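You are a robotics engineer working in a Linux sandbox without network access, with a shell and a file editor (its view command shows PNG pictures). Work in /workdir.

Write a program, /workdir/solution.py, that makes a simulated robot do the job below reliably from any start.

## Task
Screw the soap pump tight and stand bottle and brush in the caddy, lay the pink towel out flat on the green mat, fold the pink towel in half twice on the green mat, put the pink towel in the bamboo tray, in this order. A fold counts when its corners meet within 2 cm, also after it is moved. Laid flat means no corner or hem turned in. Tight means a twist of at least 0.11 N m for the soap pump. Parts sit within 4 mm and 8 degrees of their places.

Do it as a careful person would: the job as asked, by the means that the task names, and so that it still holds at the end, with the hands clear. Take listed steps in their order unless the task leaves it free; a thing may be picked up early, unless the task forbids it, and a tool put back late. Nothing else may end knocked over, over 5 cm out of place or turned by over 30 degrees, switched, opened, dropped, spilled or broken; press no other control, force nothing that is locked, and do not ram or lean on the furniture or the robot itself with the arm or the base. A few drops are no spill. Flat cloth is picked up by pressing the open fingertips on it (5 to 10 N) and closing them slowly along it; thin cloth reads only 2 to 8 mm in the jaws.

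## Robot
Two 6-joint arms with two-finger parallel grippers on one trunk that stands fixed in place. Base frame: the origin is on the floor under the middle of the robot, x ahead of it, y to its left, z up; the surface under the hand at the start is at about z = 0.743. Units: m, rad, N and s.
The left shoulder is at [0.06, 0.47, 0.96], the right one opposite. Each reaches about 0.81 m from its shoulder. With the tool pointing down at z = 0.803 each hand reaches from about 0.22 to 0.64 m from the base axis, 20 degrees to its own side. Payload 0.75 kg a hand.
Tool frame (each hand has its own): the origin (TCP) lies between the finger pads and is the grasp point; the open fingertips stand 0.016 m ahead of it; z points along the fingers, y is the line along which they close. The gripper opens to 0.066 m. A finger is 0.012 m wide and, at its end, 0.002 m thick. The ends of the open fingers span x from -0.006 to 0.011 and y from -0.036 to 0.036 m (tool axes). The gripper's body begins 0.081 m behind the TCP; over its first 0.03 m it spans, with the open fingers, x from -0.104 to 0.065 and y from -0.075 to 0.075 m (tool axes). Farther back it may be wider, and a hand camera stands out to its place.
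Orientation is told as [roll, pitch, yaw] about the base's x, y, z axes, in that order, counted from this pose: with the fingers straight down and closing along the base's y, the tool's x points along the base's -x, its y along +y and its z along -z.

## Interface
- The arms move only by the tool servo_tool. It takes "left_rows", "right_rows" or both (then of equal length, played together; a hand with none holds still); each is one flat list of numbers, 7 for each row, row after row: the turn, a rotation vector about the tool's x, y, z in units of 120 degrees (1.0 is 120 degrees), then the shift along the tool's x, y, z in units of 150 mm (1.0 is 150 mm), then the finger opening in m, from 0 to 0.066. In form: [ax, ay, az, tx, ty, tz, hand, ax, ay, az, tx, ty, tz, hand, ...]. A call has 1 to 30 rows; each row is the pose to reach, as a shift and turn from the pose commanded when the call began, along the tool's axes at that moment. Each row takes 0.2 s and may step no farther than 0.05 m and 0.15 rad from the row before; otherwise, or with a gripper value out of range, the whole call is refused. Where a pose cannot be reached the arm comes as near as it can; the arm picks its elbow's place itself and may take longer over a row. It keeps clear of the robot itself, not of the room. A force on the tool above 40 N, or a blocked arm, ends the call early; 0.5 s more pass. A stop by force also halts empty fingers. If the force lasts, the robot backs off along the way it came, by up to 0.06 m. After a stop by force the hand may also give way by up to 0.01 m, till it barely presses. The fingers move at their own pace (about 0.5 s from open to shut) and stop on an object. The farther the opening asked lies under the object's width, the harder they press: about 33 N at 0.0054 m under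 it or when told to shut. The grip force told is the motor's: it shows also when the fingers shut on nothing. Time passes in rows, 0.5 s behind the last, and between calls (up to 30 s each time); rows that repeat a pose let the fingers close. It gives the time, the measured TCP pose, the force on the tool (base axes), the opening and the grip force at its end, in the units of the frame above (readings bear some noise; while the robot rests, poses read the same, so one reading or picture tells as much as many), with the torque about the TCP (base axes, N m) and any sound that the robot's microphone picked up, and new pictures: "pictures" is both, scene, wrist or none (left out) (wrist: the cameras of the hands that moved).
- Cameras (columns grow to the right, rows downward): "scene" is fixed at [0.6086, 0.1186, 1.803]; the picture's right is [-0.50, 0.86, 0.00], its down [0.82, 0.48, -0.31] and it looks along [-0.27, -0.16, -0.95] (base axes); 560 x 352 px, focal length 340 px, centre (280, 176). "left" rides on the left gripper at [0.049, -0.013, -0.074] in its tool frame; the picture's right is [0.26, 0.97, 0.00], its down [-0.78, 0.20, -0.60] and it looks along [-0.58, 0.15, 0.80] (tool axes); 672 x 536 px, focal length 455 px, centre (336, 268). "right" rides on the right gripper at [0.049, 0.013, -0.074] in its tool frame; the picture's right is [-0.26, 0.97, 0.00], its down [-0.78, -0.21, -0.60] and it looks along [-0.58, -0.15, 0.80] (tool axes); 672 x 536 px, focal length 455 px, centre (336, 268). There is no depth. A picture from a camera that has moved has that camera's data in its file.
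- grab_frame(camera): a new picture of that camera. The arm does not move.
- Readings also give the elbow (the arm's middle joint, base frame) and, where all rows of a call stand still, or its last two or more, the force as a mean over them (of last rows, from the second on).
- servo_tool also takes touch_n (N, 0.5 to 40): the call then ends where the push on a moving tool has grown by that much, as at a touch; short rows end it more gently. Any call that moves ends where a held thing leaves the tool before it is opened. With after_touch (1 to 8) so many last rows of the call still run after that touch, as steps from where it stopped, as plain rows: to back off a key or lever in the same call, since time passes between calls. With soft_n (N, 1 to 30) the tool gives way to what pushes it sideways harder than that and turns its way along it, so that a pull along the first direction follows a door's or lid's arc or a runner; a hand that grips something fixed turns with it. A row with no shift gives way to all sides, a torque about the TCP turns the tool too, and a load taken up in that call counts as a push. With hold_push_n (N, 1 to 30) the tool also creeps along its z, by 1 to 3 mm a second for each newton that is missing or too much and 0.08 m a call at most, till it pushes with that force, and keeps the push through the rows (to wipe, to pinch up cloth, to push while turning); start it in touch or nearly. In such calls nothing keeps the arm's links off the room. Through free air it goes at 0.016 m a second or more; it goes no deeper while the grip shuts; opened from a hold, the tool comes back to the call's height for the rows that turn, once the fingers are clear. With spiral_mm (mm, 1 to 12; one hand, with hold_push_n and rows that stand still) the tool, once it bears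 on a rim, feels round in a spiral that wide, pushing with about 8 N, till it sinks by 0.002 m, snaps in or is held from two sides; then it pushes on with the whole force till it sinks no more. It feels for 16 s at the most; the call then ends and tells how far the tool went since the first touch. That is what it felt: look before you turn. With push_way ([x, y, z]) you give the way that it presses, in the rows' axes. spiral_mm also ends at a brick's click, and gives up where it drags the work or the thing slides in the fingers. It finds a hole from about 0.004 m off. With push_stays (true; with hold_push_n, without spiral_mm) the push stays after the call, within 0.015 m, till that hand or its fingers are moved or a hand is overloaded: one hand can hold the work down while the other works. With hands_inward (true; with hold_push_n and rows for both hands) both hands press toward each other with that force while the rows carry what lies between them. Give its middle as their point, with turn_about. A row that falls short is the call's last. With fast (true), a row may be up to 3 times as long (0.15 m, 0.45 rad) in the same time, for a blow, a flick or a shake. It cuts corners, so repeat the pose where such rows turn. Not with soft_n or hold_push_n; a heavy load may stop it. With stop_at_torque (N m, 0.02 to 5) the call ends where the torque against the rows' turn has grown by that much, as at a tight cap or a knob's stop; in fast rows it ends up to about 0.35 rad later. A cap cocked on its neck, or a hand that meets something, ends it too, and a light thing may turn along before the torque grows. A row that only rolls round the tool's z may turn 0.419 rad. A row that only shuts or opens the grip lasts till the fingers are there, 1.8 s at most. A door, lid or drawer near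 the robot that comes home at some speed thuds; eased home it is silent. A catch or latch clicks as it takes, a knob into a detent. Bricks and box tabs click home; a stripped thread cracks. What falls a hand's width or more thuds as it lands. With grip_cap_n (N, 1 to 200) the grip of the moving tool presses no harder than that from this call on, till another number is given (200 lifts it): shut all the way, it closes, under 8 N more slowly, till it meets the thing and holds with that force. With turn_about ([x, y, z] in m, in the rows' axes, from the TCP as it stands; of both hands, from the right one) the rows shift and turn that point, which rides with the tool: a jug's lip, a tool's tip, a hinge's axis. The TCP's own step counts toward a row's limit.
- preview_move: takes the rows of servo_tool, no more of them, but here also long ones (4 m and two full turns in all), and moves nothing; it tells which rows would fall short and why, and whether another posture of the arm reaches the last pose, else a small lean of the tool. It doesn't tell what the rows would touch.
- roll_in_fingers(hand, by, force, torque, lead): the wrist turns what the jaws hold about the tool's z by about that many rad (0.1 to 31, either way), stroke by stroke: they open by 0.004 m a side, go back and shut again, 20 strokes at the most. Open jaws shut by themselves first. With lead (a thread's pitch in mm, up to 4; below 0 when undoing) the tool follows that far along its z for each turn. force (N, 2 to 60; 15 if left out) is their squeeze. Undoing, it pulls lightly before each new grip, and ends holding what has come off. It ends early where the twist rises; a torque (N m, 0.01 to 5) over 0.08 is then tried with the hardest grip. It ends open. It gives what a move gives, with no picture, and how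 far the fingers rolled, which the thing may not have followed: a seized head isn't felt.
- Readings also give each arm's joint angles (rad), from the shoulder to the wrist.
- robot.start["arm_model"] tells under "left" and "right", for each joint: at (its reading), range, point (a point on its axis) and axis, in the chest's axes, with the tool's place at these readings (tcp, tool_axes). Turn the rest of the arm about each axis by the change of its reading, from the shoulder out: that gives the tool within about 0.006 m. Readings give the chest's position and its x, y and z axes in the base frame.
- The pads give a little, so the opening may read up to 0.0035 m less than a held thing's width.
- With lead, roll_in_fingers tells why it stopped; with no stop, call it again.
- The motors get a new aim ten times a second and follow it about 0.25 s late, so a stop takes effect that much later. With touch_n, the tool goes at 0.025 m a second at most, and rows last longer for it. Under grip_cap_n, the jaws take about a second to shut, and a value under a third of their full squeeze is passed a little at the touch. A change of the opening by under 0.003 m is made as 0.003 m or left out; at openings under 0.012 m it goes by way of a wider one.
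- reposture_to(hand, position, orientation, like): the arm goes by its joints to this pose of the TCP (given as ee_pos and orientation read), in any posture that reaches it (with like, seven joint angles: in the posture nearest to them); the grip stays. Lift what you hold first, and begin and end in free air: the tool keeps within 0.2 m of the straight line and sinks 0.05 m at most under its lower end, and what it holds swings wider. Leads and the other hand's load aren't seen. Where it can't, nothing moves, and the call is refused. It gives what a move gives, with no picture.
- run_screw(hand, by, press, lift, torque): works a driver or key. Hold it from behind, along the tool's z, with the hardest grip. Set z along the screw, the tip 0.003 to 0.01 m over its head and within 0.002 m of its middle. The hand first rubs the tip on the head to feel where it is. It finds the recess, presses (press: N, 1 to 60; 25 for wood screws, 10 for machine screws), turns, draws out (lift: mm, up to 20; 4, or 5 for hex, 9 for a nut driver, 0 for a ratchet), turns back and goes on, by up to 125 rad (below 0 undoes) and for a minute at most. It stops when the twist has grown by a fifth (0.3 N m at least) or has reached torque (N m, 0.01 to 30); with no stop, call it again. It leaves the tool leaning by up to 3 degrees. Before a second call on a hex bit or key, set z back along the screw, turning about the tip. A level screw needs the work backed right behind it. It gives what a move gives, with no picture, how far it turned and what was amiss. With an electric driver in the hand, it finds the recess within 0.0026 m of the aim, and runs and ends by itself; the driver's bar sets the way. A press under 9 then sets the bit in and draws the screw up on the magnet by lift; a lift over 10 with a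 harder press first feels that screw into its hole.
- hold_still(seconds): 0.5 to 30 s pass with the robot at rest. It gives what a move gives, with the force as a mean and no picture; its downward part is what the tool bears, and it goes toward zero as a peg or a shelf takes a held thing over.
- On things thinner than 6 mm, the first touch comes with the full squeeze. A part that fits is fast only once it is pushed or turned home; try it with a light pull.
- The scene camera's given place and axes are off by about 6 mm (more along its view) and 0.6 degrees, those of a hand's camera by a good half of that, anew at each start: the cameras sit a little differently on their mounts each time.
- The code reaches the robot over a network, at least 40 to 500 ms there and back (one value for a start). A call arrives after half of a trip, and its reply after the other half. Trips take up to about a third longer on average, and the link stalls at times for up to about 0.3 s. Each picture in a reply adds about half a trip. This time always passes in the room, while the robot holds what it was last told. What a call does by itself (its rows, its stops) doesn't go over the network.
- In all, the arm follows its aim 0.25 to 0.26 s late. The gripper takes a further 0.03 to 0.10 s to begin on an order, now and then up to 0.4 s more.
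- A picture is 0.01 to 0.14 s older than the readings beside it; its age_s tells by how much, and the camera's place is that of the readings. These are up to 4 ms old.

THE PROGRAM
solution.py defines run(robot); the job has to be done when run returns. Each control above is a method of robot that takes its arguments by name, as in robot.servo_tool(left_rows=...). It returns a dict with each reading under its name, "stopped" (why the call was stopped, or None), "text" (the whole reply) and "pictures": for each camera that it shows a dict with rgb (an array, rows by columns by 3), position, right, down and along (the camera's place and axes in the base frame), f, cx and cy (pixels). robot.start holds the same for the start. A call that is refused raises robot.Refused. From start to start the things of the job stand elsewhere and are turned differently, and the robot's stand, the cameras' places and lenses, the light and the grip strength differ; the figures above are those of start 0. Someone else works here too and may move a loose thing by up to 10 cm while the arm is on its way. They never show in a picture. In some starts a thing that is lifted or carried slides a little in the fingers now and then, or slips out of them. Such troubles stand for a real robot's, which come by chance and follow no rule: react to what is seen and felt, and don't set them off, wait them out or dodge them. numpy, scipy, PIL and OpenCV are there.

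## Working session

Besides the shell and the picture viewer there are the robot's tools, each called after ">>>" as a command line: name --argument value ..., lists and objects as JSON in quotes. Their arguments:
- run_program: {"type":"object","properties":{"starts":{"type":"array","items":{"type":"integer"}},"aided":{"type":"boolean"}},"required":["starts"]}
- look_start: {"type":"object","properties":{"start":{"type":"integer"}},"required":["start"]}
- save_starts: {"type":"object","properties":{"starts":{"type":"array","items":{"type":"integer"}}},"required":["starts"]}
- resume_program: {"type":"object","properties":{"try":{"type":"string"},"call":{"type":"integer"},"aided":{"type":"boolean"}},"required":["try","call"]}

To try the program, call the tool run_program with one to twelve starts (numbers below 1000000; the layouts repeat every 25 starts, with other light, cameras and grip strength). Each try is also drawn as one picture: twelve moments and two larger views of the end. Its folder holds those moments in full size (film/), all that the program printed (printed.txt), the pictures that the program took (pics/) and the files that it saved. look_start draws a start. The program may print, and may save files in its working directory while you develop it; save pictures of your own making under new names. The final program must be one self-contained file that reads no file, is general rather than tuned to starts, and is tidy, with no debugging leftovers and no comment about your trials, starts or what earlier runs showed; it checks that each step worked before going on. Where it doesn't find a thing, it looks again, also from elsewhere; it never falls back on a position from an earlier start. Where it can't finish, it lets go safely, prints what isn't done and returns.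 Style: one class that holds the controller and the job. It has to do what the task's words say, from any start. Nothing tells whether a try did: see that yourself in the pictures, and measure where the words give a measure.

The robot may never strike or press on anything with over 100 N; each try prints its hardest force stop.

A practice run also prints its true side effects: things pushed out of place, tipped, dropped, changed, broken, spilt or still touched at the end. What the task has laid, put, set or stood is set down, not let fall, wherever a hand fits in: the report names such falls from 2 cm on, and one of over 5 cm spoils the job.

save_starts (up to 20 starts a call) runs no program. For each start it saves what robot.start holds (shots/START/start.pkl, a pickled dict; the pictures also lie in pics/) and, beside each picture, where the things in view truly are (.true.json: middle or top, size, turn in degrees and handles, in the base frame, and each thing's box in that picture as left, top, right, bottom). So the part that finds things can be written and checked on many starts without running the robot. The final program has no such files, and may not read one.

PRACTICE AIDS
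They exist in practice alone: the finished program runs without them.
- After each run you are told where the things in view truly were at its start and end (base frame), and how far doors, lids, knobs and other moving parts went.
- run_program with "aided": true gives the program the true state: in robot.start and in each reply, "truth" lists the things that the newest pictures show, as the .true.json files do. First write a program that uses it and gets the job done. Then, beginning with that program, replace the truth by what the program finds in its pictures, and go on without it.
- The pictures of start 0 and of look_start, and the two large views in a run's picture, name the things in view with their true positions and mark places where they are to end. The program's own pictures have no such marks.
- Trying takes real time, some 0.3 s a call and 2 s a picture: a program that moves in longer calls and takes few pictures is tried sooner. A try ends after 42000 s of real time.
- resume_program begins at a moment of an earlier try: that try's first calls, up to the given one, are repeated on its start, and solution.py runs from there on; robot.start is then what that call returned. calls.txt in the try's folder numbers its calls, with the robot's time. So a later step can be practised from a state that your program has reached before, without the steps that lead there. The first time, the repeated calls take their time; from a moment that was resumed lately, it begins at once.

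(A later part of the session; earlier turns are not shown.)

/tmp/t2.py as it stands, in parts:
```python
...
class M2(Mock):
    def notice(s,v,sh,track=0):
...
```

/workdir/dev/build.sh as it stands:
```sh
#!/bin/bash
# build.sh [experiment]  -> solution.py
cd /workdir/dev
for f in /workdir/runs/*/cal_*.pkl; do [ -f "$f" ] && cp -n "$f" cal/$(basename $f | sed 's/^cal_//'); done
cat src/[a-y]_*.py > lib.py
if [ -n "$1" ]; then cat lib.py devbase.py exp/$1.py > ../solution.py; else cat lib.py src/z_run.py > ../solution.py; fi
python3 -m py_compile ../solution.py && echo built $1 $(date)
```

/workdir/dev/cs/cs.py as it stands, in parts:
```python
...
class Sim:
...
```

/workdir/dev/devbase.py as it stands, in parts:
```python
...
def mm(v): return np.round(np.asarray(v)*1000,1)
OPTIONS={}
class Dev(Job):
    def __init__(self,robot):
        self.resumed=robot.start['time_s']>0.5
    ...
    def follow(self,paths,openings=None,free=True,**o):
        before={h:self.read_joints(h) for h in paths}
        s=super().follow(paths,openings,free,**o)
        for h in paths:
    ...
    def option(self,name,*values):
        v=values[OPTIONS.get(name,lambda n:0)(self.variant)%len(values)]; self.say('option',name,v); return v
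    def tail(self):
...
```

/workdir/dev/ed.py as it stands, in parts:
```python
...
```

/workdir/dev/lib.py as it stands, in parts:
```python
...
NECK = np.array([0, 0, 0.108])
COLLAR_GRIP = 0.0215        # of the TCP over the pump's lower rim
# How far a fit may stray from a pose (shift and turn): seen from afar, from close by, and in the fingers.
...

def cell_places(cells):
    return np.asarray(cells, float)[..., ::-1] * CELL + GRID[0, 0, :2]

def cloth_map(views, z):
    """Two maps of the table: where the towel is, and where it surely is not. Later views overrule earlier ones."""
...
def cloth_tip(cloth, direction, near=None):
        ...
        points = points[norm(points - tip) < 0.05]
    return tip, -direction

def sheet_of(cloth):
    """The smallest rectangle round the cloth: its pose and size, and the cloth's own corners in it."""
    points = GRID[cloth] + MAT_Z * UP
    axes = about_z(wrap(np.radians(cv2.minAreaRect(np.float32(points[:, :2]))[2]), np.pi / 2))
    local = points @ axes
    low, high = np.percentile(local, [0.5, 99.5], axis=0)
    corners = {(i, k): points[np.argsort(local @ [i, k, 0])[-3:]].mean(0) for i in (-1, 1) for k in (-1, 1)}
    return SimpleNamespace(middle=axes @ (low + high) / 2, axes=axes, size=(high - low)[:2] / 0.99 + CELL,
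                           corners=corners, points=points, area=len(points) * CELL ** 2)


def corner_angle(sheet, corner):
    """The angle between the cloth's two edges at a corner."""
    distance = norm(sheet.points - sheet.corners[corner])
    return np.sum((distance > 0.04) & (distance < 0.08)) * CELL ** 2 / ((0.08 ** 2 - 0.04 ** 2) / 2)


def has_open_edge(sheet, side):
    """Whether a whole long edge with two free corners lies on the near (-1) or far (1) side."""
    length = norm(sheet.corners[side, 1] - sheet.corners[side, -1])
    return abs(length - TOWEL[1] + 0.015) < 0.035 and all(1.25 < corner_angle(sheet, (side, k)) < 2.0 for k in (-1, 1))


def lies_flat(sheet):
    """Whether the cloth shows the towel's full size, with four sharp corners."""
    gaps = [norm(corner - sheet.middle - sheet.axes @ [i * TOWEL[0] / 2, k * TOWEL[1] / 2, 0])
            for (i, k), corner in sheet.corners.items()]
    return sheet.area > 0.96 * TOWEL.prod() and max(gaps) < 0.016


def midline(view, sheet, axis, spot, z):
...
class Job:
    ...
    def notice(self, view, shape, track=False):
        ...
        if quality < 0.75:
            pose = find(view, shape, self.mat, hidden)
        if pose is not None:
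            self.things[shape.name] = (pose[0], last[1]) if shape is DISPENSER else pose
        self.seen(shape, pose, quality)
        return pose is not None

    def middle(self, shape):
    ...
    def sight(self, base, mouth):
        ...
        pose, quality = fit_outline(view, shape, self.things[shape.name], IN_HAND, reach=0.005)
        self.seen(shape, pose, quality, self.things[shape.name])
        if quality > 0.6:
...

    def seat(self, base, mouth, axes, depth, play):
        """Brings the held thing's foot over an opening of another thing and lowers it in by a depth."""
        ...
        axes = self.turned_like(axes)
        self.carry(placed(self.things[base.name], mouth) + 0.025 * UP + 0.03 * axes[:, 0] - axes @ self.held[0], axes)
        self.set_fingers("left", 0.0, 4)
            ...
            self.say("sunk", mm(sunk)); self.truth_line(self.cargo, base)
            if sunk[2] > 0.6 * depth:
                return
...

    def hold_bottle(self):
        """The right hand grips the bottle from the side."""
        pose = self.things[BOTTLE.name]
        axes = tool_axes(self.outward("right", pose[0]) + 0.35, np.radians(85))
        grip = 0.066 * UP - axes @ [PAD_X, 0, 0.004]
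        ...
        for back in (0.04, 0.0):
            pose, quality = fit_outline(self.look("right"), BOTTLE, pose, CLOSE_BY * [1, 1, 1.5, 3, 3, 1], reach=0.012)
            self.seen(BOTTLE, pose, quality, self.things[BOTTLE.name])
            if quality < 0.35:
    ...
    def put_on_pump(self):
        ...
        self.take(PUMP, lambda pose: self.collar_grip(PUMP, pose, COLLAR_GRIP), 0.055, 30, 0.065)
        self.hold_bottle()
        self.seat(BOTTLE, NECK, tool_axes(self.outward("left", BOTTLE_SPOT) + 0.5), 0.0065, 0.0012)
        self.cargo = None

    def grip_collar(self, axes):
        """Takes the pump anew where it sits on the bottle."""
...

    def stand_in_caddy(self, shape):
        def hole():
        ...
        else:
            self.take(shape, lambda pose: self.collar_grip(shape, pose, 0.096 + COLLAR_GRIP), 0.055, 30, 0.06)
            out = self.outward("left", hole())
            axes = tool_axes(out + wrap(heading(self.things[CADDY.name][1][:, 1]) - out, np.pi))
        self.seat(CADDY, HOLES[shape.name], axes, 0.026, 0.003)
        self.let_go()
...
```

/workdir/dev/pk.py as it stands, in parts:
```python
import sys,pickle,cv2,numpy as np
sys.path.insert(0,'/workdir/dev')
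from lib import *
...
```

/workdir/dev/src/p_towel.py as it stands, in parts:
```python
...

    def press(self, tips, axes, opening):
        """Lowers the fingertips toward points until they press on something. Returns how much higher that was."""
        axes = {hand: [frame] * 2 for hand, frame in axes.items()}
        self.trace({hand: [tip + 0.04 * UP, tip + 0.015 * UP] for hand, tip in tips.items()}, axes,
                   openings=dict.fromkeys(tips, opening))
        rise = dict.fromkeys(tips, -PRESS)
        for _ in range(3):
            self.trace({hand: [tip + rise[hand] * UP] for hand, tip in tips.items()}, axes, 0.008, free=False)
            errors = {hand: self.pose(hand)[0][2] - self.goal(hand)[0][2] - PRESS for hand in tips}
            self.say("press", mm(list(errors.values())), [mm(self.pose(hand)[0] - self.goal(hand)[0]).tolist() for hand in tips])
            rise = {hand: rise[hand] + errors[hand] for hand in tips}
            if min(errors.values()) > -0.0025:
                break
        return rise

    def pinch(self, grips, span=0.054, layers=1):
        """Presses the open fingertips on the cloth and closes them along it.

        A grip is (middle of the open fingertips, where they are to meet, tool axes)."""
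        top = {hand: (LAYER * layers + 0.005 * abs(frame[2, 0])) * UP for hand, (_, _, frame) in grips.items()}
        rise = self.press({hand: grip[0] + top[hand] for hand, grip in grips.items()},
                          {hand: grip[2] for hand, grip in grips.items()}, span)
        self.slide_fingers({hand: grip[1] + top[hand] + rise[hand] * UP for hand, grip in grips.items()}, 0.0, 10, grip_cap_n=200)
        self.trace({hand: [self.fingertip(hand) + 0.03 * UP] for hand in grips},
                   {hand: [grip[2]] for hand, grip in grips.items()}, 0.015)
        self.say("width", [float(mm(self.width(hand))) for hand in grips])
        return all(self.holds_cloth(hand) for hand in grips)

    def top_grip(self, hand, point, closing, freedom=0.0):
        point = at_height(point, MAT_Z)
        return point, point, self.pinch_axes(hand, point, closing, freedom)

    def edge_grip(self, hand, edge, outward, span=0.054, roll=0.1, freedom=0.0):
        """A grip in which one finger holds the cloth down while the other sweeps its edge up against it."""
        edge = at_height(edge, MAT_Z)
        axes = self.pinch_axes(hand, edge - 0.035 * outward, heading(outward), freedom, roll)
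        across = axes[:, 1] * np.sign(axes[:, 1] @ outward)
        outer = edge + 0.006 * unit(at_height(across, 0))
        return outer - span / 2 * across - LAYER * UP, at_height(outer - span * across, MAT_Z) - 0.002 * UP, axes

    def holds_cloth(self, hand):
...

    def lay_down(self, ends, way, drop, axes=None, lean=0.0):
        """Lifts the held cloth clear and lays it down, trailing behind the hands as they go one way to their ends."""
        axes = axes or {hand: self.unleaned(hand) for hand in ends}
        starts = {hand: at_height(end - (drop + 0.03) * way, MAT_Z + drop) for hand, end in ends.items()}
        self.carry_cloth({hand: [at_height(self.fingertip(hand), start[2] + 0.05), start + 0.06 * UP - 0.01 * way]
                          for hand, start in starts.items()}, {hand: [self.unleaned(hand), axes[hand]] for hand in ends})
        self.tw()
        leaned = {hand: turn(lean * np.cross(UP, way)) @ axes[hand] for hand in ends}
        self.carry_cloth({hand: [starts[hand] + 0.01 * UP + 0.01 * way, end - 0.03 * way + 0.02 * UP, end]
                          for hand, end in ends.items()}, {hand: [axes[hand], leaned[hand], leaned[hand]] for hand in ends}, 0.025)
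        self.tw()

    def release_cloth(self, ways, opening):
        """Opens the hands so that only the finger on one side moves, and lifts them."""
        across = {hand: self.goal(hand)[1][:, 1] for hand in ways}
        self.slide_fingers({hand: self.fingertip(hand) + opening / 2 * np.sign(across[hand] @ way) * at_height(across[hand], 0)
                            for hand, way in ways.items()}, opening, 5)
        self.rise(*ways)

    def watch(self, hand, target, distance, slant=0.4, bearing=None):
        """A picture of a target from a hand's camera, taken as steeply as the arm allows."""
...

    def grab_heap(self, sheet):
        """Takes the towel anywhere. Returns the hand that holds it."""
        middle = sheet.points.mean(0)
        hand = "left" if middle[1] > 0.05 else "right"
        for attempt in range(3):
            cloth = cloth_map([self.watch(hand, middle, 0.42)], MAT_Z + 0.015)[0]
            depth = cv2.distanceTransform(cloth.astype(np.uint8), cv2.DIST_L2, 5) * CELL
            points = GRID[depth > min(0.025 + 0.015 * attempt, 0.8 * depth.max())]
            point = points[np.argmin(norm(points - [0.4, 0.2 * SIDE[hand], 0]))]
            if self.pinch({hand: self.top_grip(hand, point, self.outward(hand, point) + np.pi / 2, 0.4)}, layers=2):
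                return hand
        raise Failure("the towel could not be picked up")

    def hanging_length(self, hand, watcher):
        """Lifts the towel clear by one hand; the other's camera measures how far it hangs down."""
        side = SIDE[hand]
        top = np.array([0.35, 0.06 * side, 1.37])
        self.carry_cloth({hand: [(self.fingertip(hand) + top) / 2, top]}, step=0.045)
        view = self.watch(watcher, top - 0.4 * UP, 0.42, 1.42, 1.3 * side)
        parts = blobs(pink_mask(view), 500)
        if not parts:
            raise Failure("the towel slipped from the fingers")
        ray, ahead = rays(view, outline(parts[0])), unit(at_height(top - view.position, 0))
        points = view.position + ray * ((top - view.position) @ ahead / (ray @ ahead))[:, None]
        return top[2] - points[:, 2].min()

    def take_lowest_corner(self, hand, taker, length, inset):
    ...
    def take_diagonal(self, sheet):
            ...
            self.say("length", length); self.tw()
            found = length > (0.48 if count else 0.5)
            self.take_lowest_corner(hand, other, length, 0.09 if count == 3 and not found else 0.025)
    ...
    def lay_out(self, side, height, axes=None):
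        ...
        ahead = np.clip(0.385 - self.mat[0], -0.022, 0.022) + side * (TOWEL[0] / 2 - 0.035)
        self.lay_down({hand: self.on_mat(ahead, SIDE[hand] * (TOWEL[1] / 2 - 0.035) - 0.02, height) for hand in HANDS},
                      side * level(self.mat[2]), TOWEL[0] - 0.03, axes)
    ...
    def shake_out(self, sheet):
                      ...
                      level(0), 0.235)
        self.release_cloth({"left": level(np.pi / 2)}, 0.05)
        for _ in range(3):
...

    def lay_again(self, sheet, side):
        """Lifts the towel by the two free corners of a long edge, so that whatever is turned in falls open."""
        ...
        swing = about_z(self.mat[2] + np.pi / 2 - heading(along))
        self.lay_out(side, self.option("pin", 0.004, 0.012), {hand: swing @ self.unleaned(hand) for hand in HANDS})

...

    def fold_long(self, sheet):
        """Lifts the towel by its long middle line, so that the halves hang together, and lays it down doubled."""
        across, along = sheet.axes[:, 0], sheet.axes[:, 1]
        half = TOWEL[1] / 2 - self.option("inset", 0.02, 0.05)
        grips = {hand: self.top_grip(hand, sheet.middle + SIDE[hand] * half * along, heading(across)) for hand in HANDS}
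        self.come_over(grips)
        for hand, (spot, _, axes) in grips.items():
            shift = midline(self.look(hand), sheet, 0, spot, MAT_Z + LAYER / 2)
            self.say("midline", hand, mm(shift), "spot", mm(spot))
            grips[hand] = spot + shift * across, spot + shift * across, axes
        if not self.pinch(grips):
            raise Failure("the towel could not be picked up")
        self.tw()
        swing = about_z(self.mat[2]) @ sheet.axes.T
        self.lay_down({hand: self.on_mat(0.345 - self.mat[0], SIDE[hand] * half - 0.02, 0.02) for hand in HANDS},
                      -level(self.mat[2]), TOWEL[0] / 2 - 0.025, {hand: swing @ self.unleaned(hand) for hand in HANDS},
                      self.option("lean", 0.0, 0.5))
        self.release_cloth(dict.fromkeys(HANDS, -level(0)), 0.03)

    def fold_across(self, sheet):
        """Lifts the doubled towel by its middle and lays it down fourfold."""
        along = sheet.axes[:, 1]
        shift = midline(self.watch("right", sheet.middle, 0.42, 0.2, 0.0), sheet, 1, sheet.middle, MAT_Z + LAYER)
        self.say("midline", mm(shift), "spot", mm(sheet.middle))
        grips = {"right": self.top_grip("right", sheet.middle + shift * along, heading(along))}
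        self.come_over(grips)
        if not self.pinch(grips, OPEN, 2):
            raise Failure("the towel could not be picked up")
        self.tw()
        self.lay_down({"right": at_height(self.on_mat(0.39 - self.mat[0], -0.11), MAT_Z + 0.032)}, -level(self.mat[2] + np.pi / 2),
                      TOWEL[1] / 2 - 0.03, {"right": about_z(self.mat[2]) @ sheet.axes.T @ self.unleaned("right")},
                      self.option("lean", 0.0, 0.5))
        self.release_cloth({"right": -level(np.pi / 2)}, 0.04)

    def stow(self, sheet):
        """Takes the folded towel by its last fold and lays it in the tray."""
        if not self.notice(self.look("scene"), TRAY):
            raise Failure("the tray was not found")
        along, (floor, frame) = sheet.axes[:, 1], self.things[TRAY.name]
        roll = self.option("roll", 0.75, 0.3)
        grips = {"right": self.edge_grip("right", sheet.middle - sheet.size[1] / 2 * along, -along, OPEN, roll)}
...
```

```bash
cd /workdir/dev; python3 - <<'EOF'
from ed import *
f='src/m_things.py'
sub(f,("""            pose = find(view, shape, self.mat, hidden)
        if pose is not None:
            self.things[shape.name] = (pose[0], last[1]) if shape is DISPENSER else pose
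""","""            pose = find(view, shape, self.mat, hidden)
            if pose is not None and shape in (PUMP, DISPENSER) and pose[1][2, 2] > 0.9 and view.name != "scene":
                pose = pose[0], facing_nozzle(view, pose[0] + (shape is DISPENSER) * SCREWED)
        if pose is not None:
            self.things[shape.name] = pose
"""),
("def seat(self, base, mouth, axes, depth, play):","def seat(self, base, mouth, axes, depth, play, aside=0.0):"),
("0.025 * UP + 0.03 * axes[:, 0] - axes @ self.held[0], axes)","0.025 * UP + aside * axes[:, 0] - axes @ self.held[0], axes)"),
("sunk[2] > 0.6 * depth","sunk[2] > 0.3 * depth"),
("self.seat(CADDY, HOLES[shape.name], axes, 0.026, 0.003)","self.seat(CADDY, HOLES[shape.name], axes, 0.026, 0.003, 0.03)"),
('''    def hold_bottle(self):
        """The right hand grips the bottle from the side."""
        pose = self.things[BOTTLE.name]
''','''    def hold_bottle(self, shape):
        """The right hand grips the bottle from the side."""
        pose = self.things[shape.name]
'''),
("""fit_outline(self.look("right"), BOTTLE, pose,""","""fit_outline(self.look("right"), shape, pose,"""),
("self.seen(BOTTLE, pose, quality, self.things[BOTTLE.name])","self.seen(shape, pose, quality, self.things[shape.name])"),
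("""        self.hold_bottle()
        self.seat(BOTTLE, NECK, tool_axes(self.outward("left", BOTTLE_SPOT) + 0.5), 0.0065, 0.0012)
        self.cargo = None
""","""        self.hold_bottle(BOTTLE)
        self.seat(BOTTLE, NECK, tool_axes(self.outward("left", BOTTLE_SPOT) + 0.5), 0.0065, 0.0012)
        del self.things[PUMP.name]
        self.things[DISPENSER.name] = self.things.pop(BOTTLE.name)
"""),
("""            self.take(shape, lambda pose: self.collar_grip(shape, pose, 0.096 + COLLAR_GRIP), 0.055, 30, 0.06)
""","""            self.take_dispenser()
"""))
between(f,"    def grip_collar","    def stand_in_caddy",'''    def take_dispenser(self):
        self.take(DISPENSER, lambda pose: self.collar_grip(DISPENSER, pose, SCREWED[2] + COLLAR_GRIP), 0.055, 30, 0.06)

    def regrip_collar(self, spot, back):
        """Opens the left hand, turns it back by an angle, and takes the collar anew with the fingers upright."""
        position = at_height(spot, self.pose("left")[0][2])
        self.set_fingers("left", OPEN)
        self.move("left", position, self.unleaned("left"))
        self.roll("left", -back)
        if not self.arm["left"].sure:
            self.resync("left")
        self.move("left", position, self.unleaned("left"))
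        self.settle("left", 0.0012, 0.002, 3)
        if abs(self.set_fingers("left", 0.0, 6, grip_cap_n=30) - PUMP.width) > 0.005:
            raise Failure("the soap pump could not be gripped")
        self.move("left", position - 0.003 * UP, free=False)

    def tighten(self, spot):
        """Screws the seated pump tight. The hand goes back by half turns, which keep the nozzle between its fingers."""
        if norm(self.goal("left")[1][:2, 2]) > 0.05:
            self.regrip_collar(spot, 0.0)
        stops = 0
        for _ in range(16):
            turned, stopped = self.roll("left", self.roll_room("left")[1], 0.2, stop_at_torque=0.2)
            self.say("stroke %.2f" % turned, mm(self.pose("left")[0]), mm(self.width("left")), (stopped or "")[:90]); self.truth_line(PUMP, BOTTLE)
            if self.width("left") < PUMP.width - 0.005:
                raise Failure("the soap pump slipped from the fingers")
            stops = stops + 1 if stopped and turned < 0.6 else int(bool(stopped))
            if stops == 2:
                return
            if not stopped or self.roll_room("left")[1] < 1.0:
                self.regrip_collar(spot, np.pi)
        raise Failure("the soap pump does not get tight")

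    def screw_on_pump(self):
        if DISPENSER.name in self.things:
            self.locate(DISPENSER)
            self.take_dispenser()
            self.cargo = None
            self.hold_bottle(DISPENSER)
        else:
            self.put_on_pump()
            self.cargo = None
        self.state("on")
        self.tighten(self.foot())
        self.let_go()
        self.release_bottle()

''')
sub('src/b_things.py',("COLLAR_GRIP = ","SCREWED = np.array([0, 0, 0.096])   # the pump's lower rim over the bottle's foot\nCOLLAR_GRIP = "))

# ---- towel
f='src/c_cloth.py'
sub(f,("    return tip, -direction\n\ndef sheet_of",'''    return tip, -direction


def edge_strength(view, start, direction, z):
    """How clearly an edge runs across the cloth from a point, about in a direction."""
    image = np.log(cv2.GaussianBlur(view.rgb.sum(2, dtype=np.float32), (0, 0), 0.6) + 10)
    inside = cv2.erode(pink_mask(view).astype(np.uint8), np.ones((5, 5), np.uint8)).astype(np.float32)
    best = 0.0
    for angle in heading(direction) + np.radians(np.arange(-14, 15, 2)):
        pixels = project(view, at_height(start, z) + np.arange(0.015, 0.1, 0.002)[:, None, None] * level(angle)
                         + np.arange(-0.016, 0.0161, 0.002)[:, None] * level(angle + np.pi / 2))
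        weight = sample(inside, pixels).min(1)
        best = max(best, np.ptp(np.diff(sample(image, pixels), axis=1).T @ weight / (weight.sum() + 3)))
    return best


def top_flap(view, middle):
    """Of a towel laid down by two opposite corners: the side on which the upper flap's tip lies, and that tip.

    The upper flap's edge runs on across the lower one from the notch between the two tips."""
    cloth = cloth_map([view], MAT_Z + LAYER)[0]
    tips = {hand: cloth_tip(cloth & (SIDE[hand] * (GRID[..., 1] - middle) > 0), level(np.pi - 0.35 * SIDE[hand]))[0]
            for hand in HANDS}
    rim = GRID[tuple(np.int32(outline(cloth)).T[::-1])]
    span = tips["left"] - tips["right"]
    share, depth = (rim - tips["right"]) @ span / (span @ span), (rim - tips["right"]) @ np.cross(unit(span), UP)
    notch = rim[np.argmax(np.where((share > 0.2) & (share < 0.8) & (depth < 0.11), depth, -1))]
    hand = max(HANDS, key=lambda hand: edge_strength(view, notch, notch - tips[hand], MAT_Z + LAYER))
    return hand, tips[hand]


def sheet_of'''))
between(f,"def cell_places","def cloth_map","")
EOF
cat src/[a-y]_*.py > lib.py; grep -n cell_places lib.py
cat > /tmp/f2.py <<'EOF'
import sys,re; sys.path.insert(0,"/workdir/dev")
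from pk import *
ims=[]
for r in range(100,108):
    vs=load('017_start%d'%r); L=open('/workdir/runs/017_start%d/log.txt'%r).read().split('\n')
    for i,l in enumerate(L):
        if 'flap' in l and 'TOWEL' in L[i-1]:
            t=float(L[i-1][1:].split(']')[0]); v=[v for v in vs if abs(v.t-t)<.06 and v.name=='scene'][0]
            res=[re.search(r'\]\] ([\d.]+)',k).group(1) for k in L[i:] if 'TOWEL' in k][1]
            try: h,tip=top_flap(v,v.mat[1]-.04)
            except Exception as e: print(r,t,'ERR',e,res); continue
            im=cv2.resize(v.rgb,None,fx=2,fy=2,interpolation=cv2.INTER_CUBIC)
            print(r,t,h,np.round(tip,3),res)
            cv2.circle(im,tuple(np.int32(2*project(v,at_height(tip,.749))+.5).tolist()),3,(0,255,255),1)
            c=np.int32(2*project(v,np.array([.38,-.04,.75]))); im=im[max(c[1]-150,0):c[1]+150,c[0]-160:c[0]+160].copy(); cv2.putText(im,f'{r} {t} {res} {h}',(5,20),0,.6,(255,255,0),2); ims.append(im)
tile(ims,6,1.)
EOF
python3 /tmp/f2.py
```

```text
100 127.5 right [ 0.289 -0.153  0.   ] 0.42
100 317.3 right [ 0.282 -0.142  0.   ] 0.5
100 451.6 right [ 0.29  -0.146  0.   ] 0.44
100 575.0 left [0.301 0.07  0.   ] 0.93
101 149.8 left [0.29  0.054 0.   ] 0.85
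102 209.3 left [0.286 0.056 0.   ] 0.94
103 177.0 left [0.285 0.051 0.   ] 0.79
104 122.0 left [0.296 0.046 0.   ] 0.23
104 317.0 right [ 0.293 -0.158  0.   ] 0.45
104 458.6 right [ 0.312 -0.152  0.   ] 0.39
104 659.7 right [ 0.305 -0.166  0.   ] 0.47
104 787.9 right [ 0.305 -0.154  0.   ] 0.48
104 937.2 left [0.287 0.064 0.   ] 0.92
105 122.3 right [ 0.302 -0.146  0.   ] 0.44
105 236.8 right [ 0.301 -0.162  0.   ] 0.41
105 358.5 left [0.288 0.058 0.   ] 0.93
106 119.8 left [0.299 0.066 0.   ] 0.88
107 107.9 right [ 0.29  -0.096  0.   ] 0.46
107 238.9 right [ 0.297 -0.11   0.   ] 0.43
107 370.7 left [0.331 0.053 0.   ] 0.75
```

```bash
cd /workdir/dev; python3 - <<'EOF'
from ed import *
f='src/p_towel.py'
between(f,"    def press(self","    def top_grip",'''    def press(self, tips, axes, opening):
        """Lowers the fingertips toward points until they press on something. Returns how much higher they aim then."""
        axes = {hand: [frame] * 2 for hand, frame in axes.items()}
        self.trace({hand: [tip + 0.04 * UP, tip + 0.015 * UP] for hand, tip in tips.items()}, axes,
                   openings=dict.fromkeys(tips, opening))
        give = {hand: PRESS * np.clip((norm((tip - self.arm[hand].links.shoulder)[:2]) / 0.52) ** 2, 0.5, 1.3)
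                for hand, tip in tips.items()}
        rise = {hand: -give[hand] for hand in tips}
        before = {hand: self.reading[hand + "_contact_force"][2] for hand in tips}
        for _ in range(3):
            stopped = self.trace({hand: [tip + rise[hand] * UP] for hand, tip in tips.items()}, axes, 0.008, free=False)
            if stopped:
                return {hand: self.fingertip(hand)[2] - tip[2] - give[hand] for hand, tip in tips.items()}
            errors = {hand: self.pose(hand)[0][2] - self.goal(hand)[0][2] - give[hand] for hand in tips}
            self.say("press", mm(list(errors.values())), "rise", mm(list(rise.values())), [mm(self.pose(hand)[0] - self.goal(hand)[0]).tolist() for hand in tips], "F", [round(self.reading[hand + "_contact_force"][2] - before[hand]) for hand in tips])
            rise = {hand: rise[hand] + errors[hand] for hand in tips}
            if all(errors[hand] > -0.35 * give[hand] for hand in tips):
                break
        return rise

    def shut(self, hands, rows):
        """Closes the fingers steadily while the arms stand still."""
        tracks = {hand: np.c_[np.tile(self.arm[hand].command, (rows + 3, 1)),
                              np.r_[np.linspace(self.arm[hand].opening, 0, rows + 1), 0, 0]] for hand in hands}
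        for hand in hands:
            self.arm[hand].opening = 0.0
        self.play(tracks, grip_cap_n=200)

    def pinch(self, grips, span=0.054, layers=1):
        """Presses the open fingertips on the cloth and closes them along it.

        A grip is (middle of the open fingertips, where they are to meet, tool axes)."""
        top = {hand: (LAYER * layers + 0.005 * abs(frame[2, 0])) * UP for hand, (_, _, frame) in grips.items()}
        rise = self.press({hand: grip[0] + top[hand] for hand, grip in grips.items()},
                          {hand: grip[2] for hand, grip in grips.items()}, span)
        ends = {hand: grip[1] + top[hand] + rise[hand] * UP for hand, grip in grips.items()}
        if all(start is end for start, end, _ in grips.values()):
            if any(norm(end - self.fingertip(hand)) > 0.002 for hand, end in ends.items()):
                self.slide_fingers(ends, span, 1)
            self.shut(grips, 9)
        elif self.slide_fingers(ends, 0.0, 10, grip_cap_n=200):
            self.shut(grips, 3)
        self.trace({hand: [self.fingertip(hand) + 0.03 * UP] for hand in grips},
                   {hand: [grip[2]] for hand, grip in grips.items()}, 0.015)
        self.say("width", [float(mm(self.width(hand))) for hand in grips])
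        return all(self.holds_cloth(hand) for hand in grips)

''')
between(f,"    def lay_down","    def watch",'''    def lay_down(self, ends, way, drop, axes=None, lean=0.0):
        """Lifts the held cloth clear and lays it down, trailing behind the hands as they go one way to their ends."""
        axes = axes or {hand: self.unleaned(hand) for hand in ends}
        starts = {hand: at_height(end - (drop + 0.04) * way, MAT_Z + drop + 0.04) for hand, end in ends.items()}
        self.carry_cloth({hand: [at_height(self.fingertip(hand), start[2] + 0.01), start + 0.02 * UP, start]
                          for hand, start in starts.items()}, {hand: [self.unleaned(hand), axes[hand], axes[hand]] for hand in ends})
        self.tw()
        leaned = {hand: turn(lean * np.cross(UP, way)) @ axes[hand] for hand in ends}
        self.carry_cloth({hand: [starts[hand] + 0.08 * way - 0.055 * UP, end - 0.03 * way + 0.02 * UP, end]
                          for hand, end in ends.items()}, {hand: [axes[hand], leaned[hand], leaned[hand]] for hand in ends}, 0.025)
        self.tw()

    def release_cloth(self, ways, opening, stroke=0.0):
        """Opens the hands so that the finger on one side moves away and the other follows by a stroke, and lifts them."""
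        across = {hand: at_height(self.goal(hand)[1][:, 1], 0) for hand in ways}
        self.slide_fingers({hand: self.fingertip(hand) + (opening / 2 + stroke) * np.sign(across[hand] @ way) * across[hand]
                            for hand, way in ways.items()}, opening, 5)
        self.rise(*ways)

''')
between(f,"    def grab_heap","    def hanging_length",'''    def grab_heap(self, sheet):
        """Takes the towel by the tip that sticks out most, or else anywhere. Returns the hand that holds it."""
        middle = sheet.points.mean(0)
        hand = "left" if middle[1] > 0.05 else "right"
        for attempt in range(4):
            cloth = cloth_map([self.watch(hand, middle, 0.42)], MAT_Z + 0.008)[0]
            if attempt == 0:
                points = GRID[cloth]
                far = points[np.argmax(norm(points - points.mean(0)))]
                tip, inward = cloth_tip(cloth, unit(far - points.mean(0)), far)
                place = tip + 0.028 * inward, heading(inward) + np.pi / 2, 0.6
            else:
                depth = cv2.distanceTransform(cloth.astype(np.uint8), cv2.DIST_L2, 5) * CELL
                points = GRID[depth > min(0.01 + 0.015 * attempt, 0.8 * depth.max())]
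                point = points[np.argmin(norm(points - [0.4, 0.2 * SIDE[hand], 0]))]
                place = point, self.outward(hand, point) + np.pi / 2, 0.4
            self.say("heap", attempt, mm(place[0]))
            try:
                grip = self.top_grip(hand, *place)
            except Failure:
                continue
            if self.pinch({hand: grip}, layers=1 + (attempt > 0)):
                return hand
        raise Failure("the towel could not be picked up")

''')
sub(f,("found = length > (0.48 if count else 0.5)","found = length > 0.48"),
 ("SIDE[hand] * (TOWEL[1] / 2 - 0.035) - 0.02, height)","SIDE[hand] * (TOWEL[1] / 2 - 0.03) - 0.02, height)"),
 ('self.option("pin", 0.004, 0.012)','0.012'))
between(f,'        self.release_cloth({"left": level(np.pi / 2)}, 0.05)',"    def lay_again",'''        hand, tip = top_flap(self.look("scene"), self.mat[1] - 0.04)
        self.release_cloth({hand: level(SIDE[hand] * np.pi / 2)}, 0.05)
        for _ in range(3):
            view = self.watch(hand, at_height(tip, MAT_Z), 0.33)
            tip, inward = cloth_tip(cloth_map([view], MAT_Z + 0.005)[0], level(SIDE[hand] * np.radians(160)), tip)
            self.say("flap", hand, mm(tip), inward)
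            if self.pinch({hand: self.edge_grip(hand, tip + 0.003 * inward, -inward, freedom=0.6)}):
                return self.lay_out(-1, 0.016)
        raise Failure("the towel's corner could not be picked up")

''')
between(f,"    def fold_long",None,'''    def fold_long(self, sheet):
        """Carries the far corners over onto the near ones."""
        across, along = sheet.axes[:, 0], sheet.axes[:, 1]
        slant, swing, stroke = self.option("fold", (0.785, 1, 0.025), (0.785, 0, 0.0), (0.0, 0, 0.025), None, (0.785, 1, 0.0), None, (0.0, 0, 0.0)) or (None,) * 3
        if slant is None:
            return self.fold_back(sheet)
        grips, ends, ways, axes = {}, {}, {}, {}
        for hand in HANDS:
            aside = SIDE[hand] * along
            inset = (0.0 if slant else 0.018) * aside
            grips[hand] = self.edge_grip(hand, sheet.corners[1, SIDE[hand]] - inset, np.cos(slant) * across + np.sin(slant) * aside)
            ways[hand] = -np.cos(slant) * across + np.sin(slant) * aside
            ends[hand] = sheet.corners[-1, SIDE[hand]] - inset - 0.04 * ways[hand] + 0.018 * UP
        self.come_over(grips)
        if not self.pinch(grips):
            raise Failure("the towel's corners could not be picked up")
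        self.tw()
        for hand in HANDS:
            axes[hand] = [about_z(-SIDE[hand] * swing * share * np.pi / 2) @ self.unleaned(hand) for share in (0.3, 0.6, 0.9, 1, 1)]
        self.carry_cloth({hand: [at_height(self.fingertip(hand) + share * (end - self.fingertip(hand)), MAT_Z + height)
                                 for share, height in ((0.3, 0.085), (0.55, 0.095), (0.8, 0.06), (0.95, 0.028), (1, 0.018))]
                          for hand, end in ends.items()}, axes, 0.02)
        self.tw(); self.look("left"); self.look("right")
        if slant and not swing:
            ways = {hand: SIDE[hand] * along for hand in HANDS}
        self.release_cloth(ways, 0.035, stroke)

    def fold_back(self, sheet):
        """Lifts the towel by its far corners, lays its lower half down, and turns back to lay the upper half on it."""
        across, along = sheet.axes[:, 0], sheet.axes[:, 1]
        grips = {hand: self.edge_grip(hand, sheet.corners[1, SIDE[hand]], unit(SIDE[hand] * along + across)) for hand in HANDS}
        self.come_over(grips)
        if not self.pinch(grips):
            raise Failure("the towel's corners could not be picked up")
        axes = {hand: about_z(self.mat[2]) @ sheet.axes.T @ self.unleaned(hand) for hand in HANDS}

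        def both(*points):
            return {hand: [self.on_mat(x - self.mat[0], SIDE[hand] * (TOWEL[1] / 2 - 0.028) - 0.025, z) for x, z in points] for hand in HANDS}

        self.carry_cloth({hand: [at_height(self.fingertip(hand), MAT_Z + 0.3)] + points for hand, points in both((0.46, 0.31)).items()},
                         {hand: [axes[hand]] * 2 for hand in HANDS})
        self.carry_cloth(both((0.38, 0.252), (0.25, 0.125), (0.28, 0.12)), {hand: [axes[hand]] * 3 for hand in HANDS}, 0.025)
        self.tw()
        cloth = cloth_map([self.look("scene")], MAT_Z + LAYER / 2)[0]
        ends = {}
        for hand in HANDS:
            way = unit(np.array([1, SIDE[hand], 0]))
            corner = cloth_tip(cloth, way)[0]
            self.say("base corner", mm(corner))
            ends[hand] = at_height(corner - 0.038 * way, MAT_Z + 0.018)
        self.carry_cloth({hand: [end - 0.03 * level(0) + 0.025 * UP, end] for hand, end in ends.items()},
                         {hand: [axes[hand]] * 2 for hand in HANDS}, 0.02)
        self.tw(); self.look("left"); self.look("right")
        self.release_cloth({hand: np.array([1, SIDE[hand], 0]) for hand in HANDS}, 0.05)
        self.hem = 1

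    def fold_across(self, sheet):
        """Carries the left end of the doubled towel over onto its right end."""
        across, along = sheet.axes[:, 0], sheet.axes[:, 1]
        span, roll, stroke = self.option("across", (0.054, 0.25, 0.025), (0.04, 0.35, 0.025), (0.054, 0.25, 0.0), (0.066, 0.2, 0.03))
        aside = self.hem * (sheet.size[0] / 2 - 0.058)
        grip = self.edge_grip("left", sheet.middle + sheet.size[1] / 2 * along + aside * across, along, span, roll)
        self.come_over({"left": grip})
        if not self.pinch({"left": grip}, span):
            raise Failure("the towel could not be picked up")
        self.tw(); self.look("left")
        axes = self.unleaned("left")
        apex = at_height(self.fingertip("left"), MAT_Z + 0.19)
        apex[1] = 0.19
        self.carry_cloth({"left": [apex, apex - 0.05 * along - 0.012 * UP]}, {"left": [axes] * 2}, 0.025)
        self.tw()
        base = sheet_of(cloth_map([self.look("scene")], MAT_Z + LAYER)[0] & (GRID[..., 1] < 0.07))
        end = base.middle - base.size[1] / 2 * base.axes[:, 1] + aside * base.axes[:, 0]
        self.say("base", mm(base.middle), mm(base.size), base.axes[:, 1], mm(end))
        end = at_height(end + (span - 0.012) * base.axes[:, 1], MAT_Z + 0.03)
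        axes = base.axes @ sheet.axes.T @ axes
        self.carry_cloth({"left": [end + 0.03 * base.axes[:, 1] + 0.025 * UP, end]}, {"left": [axes] * 2}, 0.02)
        self.tw(); self.look("left")
        self.release_cloth({"left": -along}, 0.04, stroke)

    def stow(self, sheet):
        """Takes the folded towel by its four hems and lays it in the tray."""
        if not self.notice(self.look("scene"), TRAY):
            raise Failure("the tray was not found")
        along, (floor, frame) = sheet.axes[:, 1], self.things[TRAY.name]
        span, roll = self.option("stow", (OPEN, 0.4), (0.05, 0.55), (OPEN, 0.7))
        edge = sheet.middle - sheet.size[1] / 2 * along + self.hem * (sheet.size[0] / 2 - 0.062) * sheet.axes[:, 0]
        grips = {"right": self.edge_grip("right", edge, -along, span, roll)}
        self.come_over(grips)
        if not self.pinch(grips, span):
            raise Failure("the towel could not be picked up")
        self.tw(); self.look("right")
        way = frame[:, 0] * np.sign(frame[0, 0])
        end = floor + (TOWEL[1] / 4 - 0.03) * way + self.hem * 0.012 * np.cross(UP, way)
        self.lay_down({"right": at_height(end, MAT_Z + 0.035)}, way, TOWEL[1] / 2 - 0.03,
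                      {"right": about_z(heading(way) - heading(-along)) @ self.unleaned("right")}, 0.3)
        self.release_cloth({"right": way}, 0.045)
''')
sub('devbase.py',("        before={h:self.read_joints(h) for h in paths}\n","        if time.time()-self.t0>self.cap: raise TimeUp()\n        before={h:self.read_joints(h) for h in paths}\n"),
 ("class Dev(Job):\n","class TimeUp(BaseException): pass\nclass Dev(Job):\n    cap=4500; cycle=0\n"),
 ("OPTIONS.get(name,lambda n:0)(self.variant)","OPTIONS.get(name,lambda n,c:0)(self.variant,self.cycle)"))
EOF
cat > exp/tw5.py <<'EOF'
OPTIONS.update(fold=lambda v,c:v-100+2*c,across=lambda v,c:v+c,stow=lambda v,c:v+c)
def closeups(j,sheet,where):
    for h,y in where: j.watch(h,sheet.middle+sheet.axes@[0,y,0],.3,.2,0.)
def drag(j,sheet):
    tips={h:sheet.middle+sheet.axes@[j.hem*(sheet.size[0]/2-.035),SIDE[h]*.18,2*LAYER+.003] for h in HANDS}
    g={h:j.top_grip(h,tips[h],np.pi/2,.5) for h in HANDS}; j.come_over(g); A={h:g[h][2] for h in HANDS}
    r=j.press(tips,A,.012); j.tw()
    for d in (-.015,.015):
        j.trace({h:[j.fingertip(h)+[d,0,0]] for h in HANDS},{h:[A[h]] for h in HANDS},.005,free=False); j.say('drag',d); j.tw()
    j.rise(*HANDS)
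def report(j,name):
    C=np.array(j.truths['pink towel']['own_corners']); D=norm(C[:,None,:2]-C[:,:2])
    if name=='FOLD1':
        C=C[np.argsort(C[:,1])]; j.say(name,[np.int32(mm(np.diff(P[np.argsort(P[:,2])],axis=0)[0])).tolist() for P in (C[:2],C[2:])])
        return max(norm((C[0]-C[1])[:2]),norm((C[2]-C[3])[:2]))
    j.say(name,mm(D.max()),np.int32(mm(C[np.argsort(C[:,2])]-C[np.argmin(C[:,2])])).tolist()); return D.max()
def towel(j):
    global lies_flat
    real=lies_flat; t=[0]
    lies_flat=lambda s: real(s) or (j.reading['time_s']>t[0]+150 and s.area>.92*TOWEL.prod())
    scene=j.look('scene')
    for s in (BOTTLE,BRUSH,CADDY): j.notice(scene,s)
    for attempt in range(9):
        try:
            t[0]=j.reading['time_s']; j.hem=-1
            sheet=j.spread_towel(); j.state('flat%d'%j.cycle); j.say('FLAT',j.truths['pink towel']['lies_open'])
            j.fold_long(sheet); sheet=j.survey(2); e=report(j,'FOLD1'); j.state('fold1_%d'%j.cycle)
            closeups(j,sheet,[('left',.17),('right',-.17)])
            if j.variant%3==1 and j.cycle==0: drag(j,sheet); sheet=j.survey(2); report(j,'FOLD1')
            if e<.07:
                j.park(*HANDS); j.fold_across(sheet); sheet=j.survey(4); e=report(j,'FOLD2'); j.state('fold2_%d'%j.cycle)
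                closeups(j,sheet,[('right',-.05)]); j.park('right')
                j.stow(sheet); j.survey(4); report(j,'TRAY')
                j.watch('right',j.things['tray'][0],.35,.2,0.)
            j.cycle+=1
        except Failure as e:
            j.say('RETRY',e); j.tw()
            j.drop_towel()
def run(robot):
    j=Dev(robot); j.quick()
    try:
        if j.variant>=100: towel(j)
        else:
            j.fill_caddy(); j.truth_line(BOTTLE,BRUSH,CADDY)
            j.travel('left',j.goal('left')[0]+.1*UP,j.goal('left')[1]); j.park('left')
    except Failure as e: j.say('FAIL',e)
    except TimeUp: j.say('TIMEUP')
    j.done()
EOF
./build.sh tw5
cat > /tmp/t.py <<'EOF'
import sys; sys.path.insert(0,'/workdir/dev')
from mock import *
OPTIONS={}
Mock.option=lambda s,n,*v:v[OPTIONS.get(n,lambda k,c:0)(s.variant,0)%len(v)]
Mock.resync=lambda s,h:None
exec(open('/workdir/dev/exp/tw5.py').read())
def mask(x,y,sx,sy,yaw=0):
    L=(GRID-[x,y,0])@about_z(yaw); return (abs(L[...,0])<sx/2)&(abs(L[...,1])<sy/2)
def sheet(j,*a): return sheet_of(mask(*a))
tip0=lib.cloth_tip
for k,mat in enumerate([(.38,-.005,0),(.43,.045,0),(.43,-.005,0),(.38,.045,0)]*4):
    j=Mock(mat); j.loud=k==int(sys.argv[1]); j.variant=100+k; j.reading={h+'_contact_force':[0,0,0] for h in HANDS}; j.hem=-1
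    j.things={DISPENSER.name:(j.on_mat(-.06,.315,0.005),np.eye(3))}
    heap=(norm(GRID[...,:2]-[.68,-.23])<.08)|mask(.66,-.16,.08,.08,.8)
    lib.cloth_map=lambda v,z:(heap,~heap); lib.midline=lambda *a:0.
    j.hanging_length=lambda h,o:(j.carry_cloth({h:[(j.fingertip(h)+[.35,.06*SIDE[h],1.37])/2,np.array([.35,.06*SIDE[h],1.37])]}),j.watch(o,np.array([.35,.06*SIDE[h],.97]),.42,1.42,1.3*SIDE[h]),next(L))[2]
    L=iter([.5] if k%2 else [.4,.5])
    lib.cloth_tip=lambda c,d,n=None:tip0(c,d,n) if n is not None and n[0]>.5 else (np.array([.35,.05*d[1],0]),-d) if abs(d[1])>.9 else (n,-d)
    h=HANDS[k//4%2]; lib.top_flap=lambda v,m:(h,np.array([.29,m+.1*SIDE[h],0]))
    j.notice=lambda *a:True; j.things['tray']=(j.on_mat(-.01,-.39),np.eye(3))
    xc=mat[0]+np.clip(.385-mat[0],-.022,.022); yc=mat[1]-.02
    try:
        j.shake_out(sheet_of(heap)); j.park(*HANDS); j.say('--- again'); lib.cloth_tip=tip0
        j.lay_again(sheet(j,xc,yc,.297,.435,.1),1); j.park(*HANDS); j.say('--- again')
        j.lay_again(sheet(j,xc,yc,.297,.435,-.1),-1); j.park(*HANDS); j.say('--- fold')
        heap=mask(.345,yc,.15,.435)
        j.fold_long(sheet(j,xc,yc,.297,.435,.03)); j.park(*HANDS); j.say('--- fold2')
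        x=.345 if j.hem>0 else xc-.075
        s=sheet(j,x,yc,.15,.435); closeups(j,s,[('left',.17),('right',-.17)]); drag(j,s); j.park(*HANDS)
        heap=mask(x,.03,.15,.22)
        j.fold_across(s); j.park(*HANDS); j.say('--- stow')
        s=sheet(j,x,.03,.15,.22); closeups(j,s,[('right',-.05)]); j.park('right')
        j.stow(s); j.park(*HANDS); j.watch('right',j.things['tray'][0],.35,.2,0.); j.drop_towel()
        print(k,j.t,'maxstep',[round(np.abs(np.diff(j.trail[h],axis=0)).max(),2) for h in HANDS])
    except Failure as e:
        import traceback; print(k,e,[f.name for f in traceback.extract_tb(e.__traceback__)])
EOF
python3 /tmp/t.py 99; python3 /tmp/t2.py 99 | cut -c1-150
```

```text
built tw5 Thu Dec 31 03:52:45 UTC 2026
0 the left hand cannot reach [ 0.296 -0.085  0.79 ] ['<module>', 'fold_across', 'release_cloth', 'slide_fingers', 'line']
1 the left hand cannot reach [ 0.321 -0.098  0.79 ] ['<module>', 'fold_across', 'release_cloth', 'slide_fingers', 'line']
2 275.1 maxstep [np.float64(0.22), np.float64(0.27)]
3 the left hand cannot reach [ 0.364 -0.078  0.789] ['<module>', 'fold_across', 'release_cloth', 'slide_fingers', 'line']
4 the left hand cannot reach [ 0.296 -0.085  0.79 ] ['<module>', 'fold_across', 'release_cloth', 'slide_fingers', 'line']
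5 the left hand cannot reach [0.362 0.208 0.743] ['<module>', 'fold_across', 'edge_grip', 'pinch_axes']
6 276.09999999999997 maxstep [np.float64(0.22), np.float64(0.27)]
7 256.00000000000006 maxstep [np.float64(0.25), np.float64(0.28)]
8 the left hand cannot reach [ 0.296 -0.085  0.79 ] ['<module>', 'fold_across', 'release_cloth', 'slide_fingers', 'line']
9 the left hand cannot reach [ 0.321 -0.098  0.79 ] ['<module>', 'fold_across', 'release_cloth', 'slide_fingers', 'line']
10 the left hand cannot reach [ 0.365 -0.059  0.79 ] ['<module>', 'fold_across', 'release_cloth', 'slide_fingers', 'line']
11 255.00000000000009 maxstep [np.float64(0.25), np.float64(0.24)]
12 the left hand cannot reach [ 0.363 -0.084  0.79 ] ['<module>', 'fold_across', 'release_cloth', 'slide_fingers', 'line']
13 the left hand cannot reach [ 0.321 -0.098  0.79 ] ['<module>', 'fold_across', 'release_cloth', 'slide_fingers', 'line']
14 278.9 maxstep [np.float64(0.22), np.float64(0.27)]
15 252.2000000000001 maxstep [np.float64(0.25), np.float64(0.26)]
0 ok t=229 cpu 1.0 ['ttle 0/0', 'pump 0/18', 'pump 38/0', 'pump 0/76', 'pump 0/10', 'rush 19/-131'] maxstep 3.43
1 ok t=238 cpu 0.6 ['ttle 7/0', 'pump 0/165', 'pump 38/0', 'pump 0/76', 'pump 0/15', 'rush 7/-16'] maxstep 3.43
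2 ok t=227 cpu 0.7 ['ttle 0/0', 'pump 0/-71', 'pump 38/0', 'pump 0/76', 'pump 0/21', 'rush 11/-84'] maxstep 3.43
3 ok t=237 cpu 0.7 ['ttle 4/0', 'pump 0/-126', 'pump 38/0', 'pump 0/76', 'pump 0/13', 'rush 15/-141'] maxstep 3.43
4 ok t=227 cpu 0.5 ['ttle 0/0', 'pump 0/-77', 'pump 38/0', 'pump 0/76', 'pump 0/26', 'rush 11/0'] maxstep 3.43
5 ok t=225 cpu 0.4 ['ttle 0/0', 'pump 0/37', 'pump 38/0', 'pump 0/76', 'pump 0/14', 'rush 7/0'] maxstep 3.43
6 ok t=240 cpu 0.6 ['ttle 0/0', 'pump 0/167', 'pump 38/0', 'pump 0/76', 'pump 0/16', 'rush 7/0'] maxstep 3.43
7 ok t=230 cpu 0.5 ['ttle 0/0', 'pump 0/-108', 'pump 38/0', 'pump 0/76', 'pump 0/12', 'rush 7/0'] maxstep 3.43
8 ok t=233 cpu 0.6 ['ttle 0/0', 'pump 11/49', 'pump 38/0', 'pump 0/76', 'pump 0/15', 'rush 7/-141'] maxstep 3.43
9 ok t=230 cpu 0.6 ['ttle 0/0', 'pump 0/93', 'pump 38/0', 'pump 0/76', 'pump 0/15', 'rush 7/0'] maxstep 3.43
10 ok t=227 cpu 0.7 ['ttle 7/0', 'pump 0/-49', 'pump 38/0', 'pump 0/76', 'pump 0/18', 'rush 11/-56'] maxstep 3.43
11 ok t=228 cpu 0.5 ['ttle 0/0', 'pump 0/-105', 'pump 38/0', 'pump 0/76', 'pump 0/22', 'rush 7/0'] maxstep 3.43
12 ok t=230 cpu 0.5 ['ttle 7/0', 'pump 0/47', 'pump 38/0', 'pump 0/76', 'pump 0/16', 'rush 7/0'] maxstep 3.43
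13 ok t=232 cpu 0.5 ['ttle 0/0', 'pump 0/-152', 'pump 38/0', 'pump 0/76', 'pump 0/17', 'rush 7/0'] maxstep 3.43
14 ok t=230 cpu 0.5 ['ttle 27/0', 'pump 0/-93', 'pump 38/0', 'pump 0/76', 'pump 0/14', 'rush 7/-17'] maxstep 3.43
15 ok t=228 cpu 0.6 ['ttle 0/0', 'pump 0/28', 'pump 38/0', 'pump 0/76', 'pump 0/16', 'rush 7/-124'] maxstep 3.43
16 ok t=232 cpu 0.7 ['ttle 0/0', 'pump 0/-64', 'pump 38/0', 'pump 0/76', 'pump 0/21', 'rush 15/0'] maxstep 3.43
17 ok t=222 cpu 0.5 ['ttle 0/0', 'pump 0/7', 'pump 38/0', 'pump 0/76', 'pump 0/9', 'rush 7/17'] maxstep 3.43
18 ok t=229 cpu 0.7 ['ttle 24/0', 'pump 0/-91', 'pump 38/0', 'pump 0/76', 'pump 0/19', 'rush 11/-35'] maxstep 3.43
19 ok t=234 cpu 0.6 ['ttle 0/0', 'pump 11/53', 'pump 38/0', 'pump 0/76', 'pump 0/12', 'rush 11/-126'] maxstep 3.43
20 ok t=226 cpu 0.5 ['ttle 0/0', 'pump 0/-48', 'pump 38/0', 'pump 0/76', 'pump 0/13', 'rush 7/0'] maxstep 3.43
21 ok t=226 cpu 0.7 ['ttle 0/0', 'pump 0/-60', 'pump 38/0', 'pump 0/76', 'pump 0/11', 'rush 11/-53'] maxstep 3.43
22 ok t=227 cpu 0.5 ['ttle 0/0', 'pump 0/9', 'pump 38/0', 'pump 0/76', 'pump 0/15', 'rush 7/0'] maxstep 3.43
23 ok t=240 cpu 2.0 ['ttle 0/0', 'pump 0/127', 'pump 38/0', 'pump 0/76', 'pump 0/16', 'rush 11/-126'] maxstep 3.43
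24 ok t=233 cpu 0.5 ['ttle 0/0', 'pump 0/-155', 'pump 38/0', 'pump 0/76', 'pump 0/20', 'rush 7/0'] maxstep 3.43/workdir/dev/mock.py:25: RuntimeWarning: invalid value encountered in arccos
  P,R=s.goal(h); s.say(h,len(p)-1,'tip',mm(P+R@FINGERTIP),'lean %.0f'%np.degrees(np.arccos(-R[2,2])),'q',p[-1],'maxstep %.2f'%np.abs(np.diff(p,axis=0)).max())
/workdir/dev/mock.py:25: RuntimeWarning: invalid value encountered in arccos
  P,R=s.goal(h); s.say(h,len(p)-1,'tip',mm(P+R@FINGERTIP),'lean %.0f'%np.degrees(np.arccos(-R[2,2])),'q',p[-1],'maxstep %.2f'%np.abs(np.diff(p,axis=0)).max())
```

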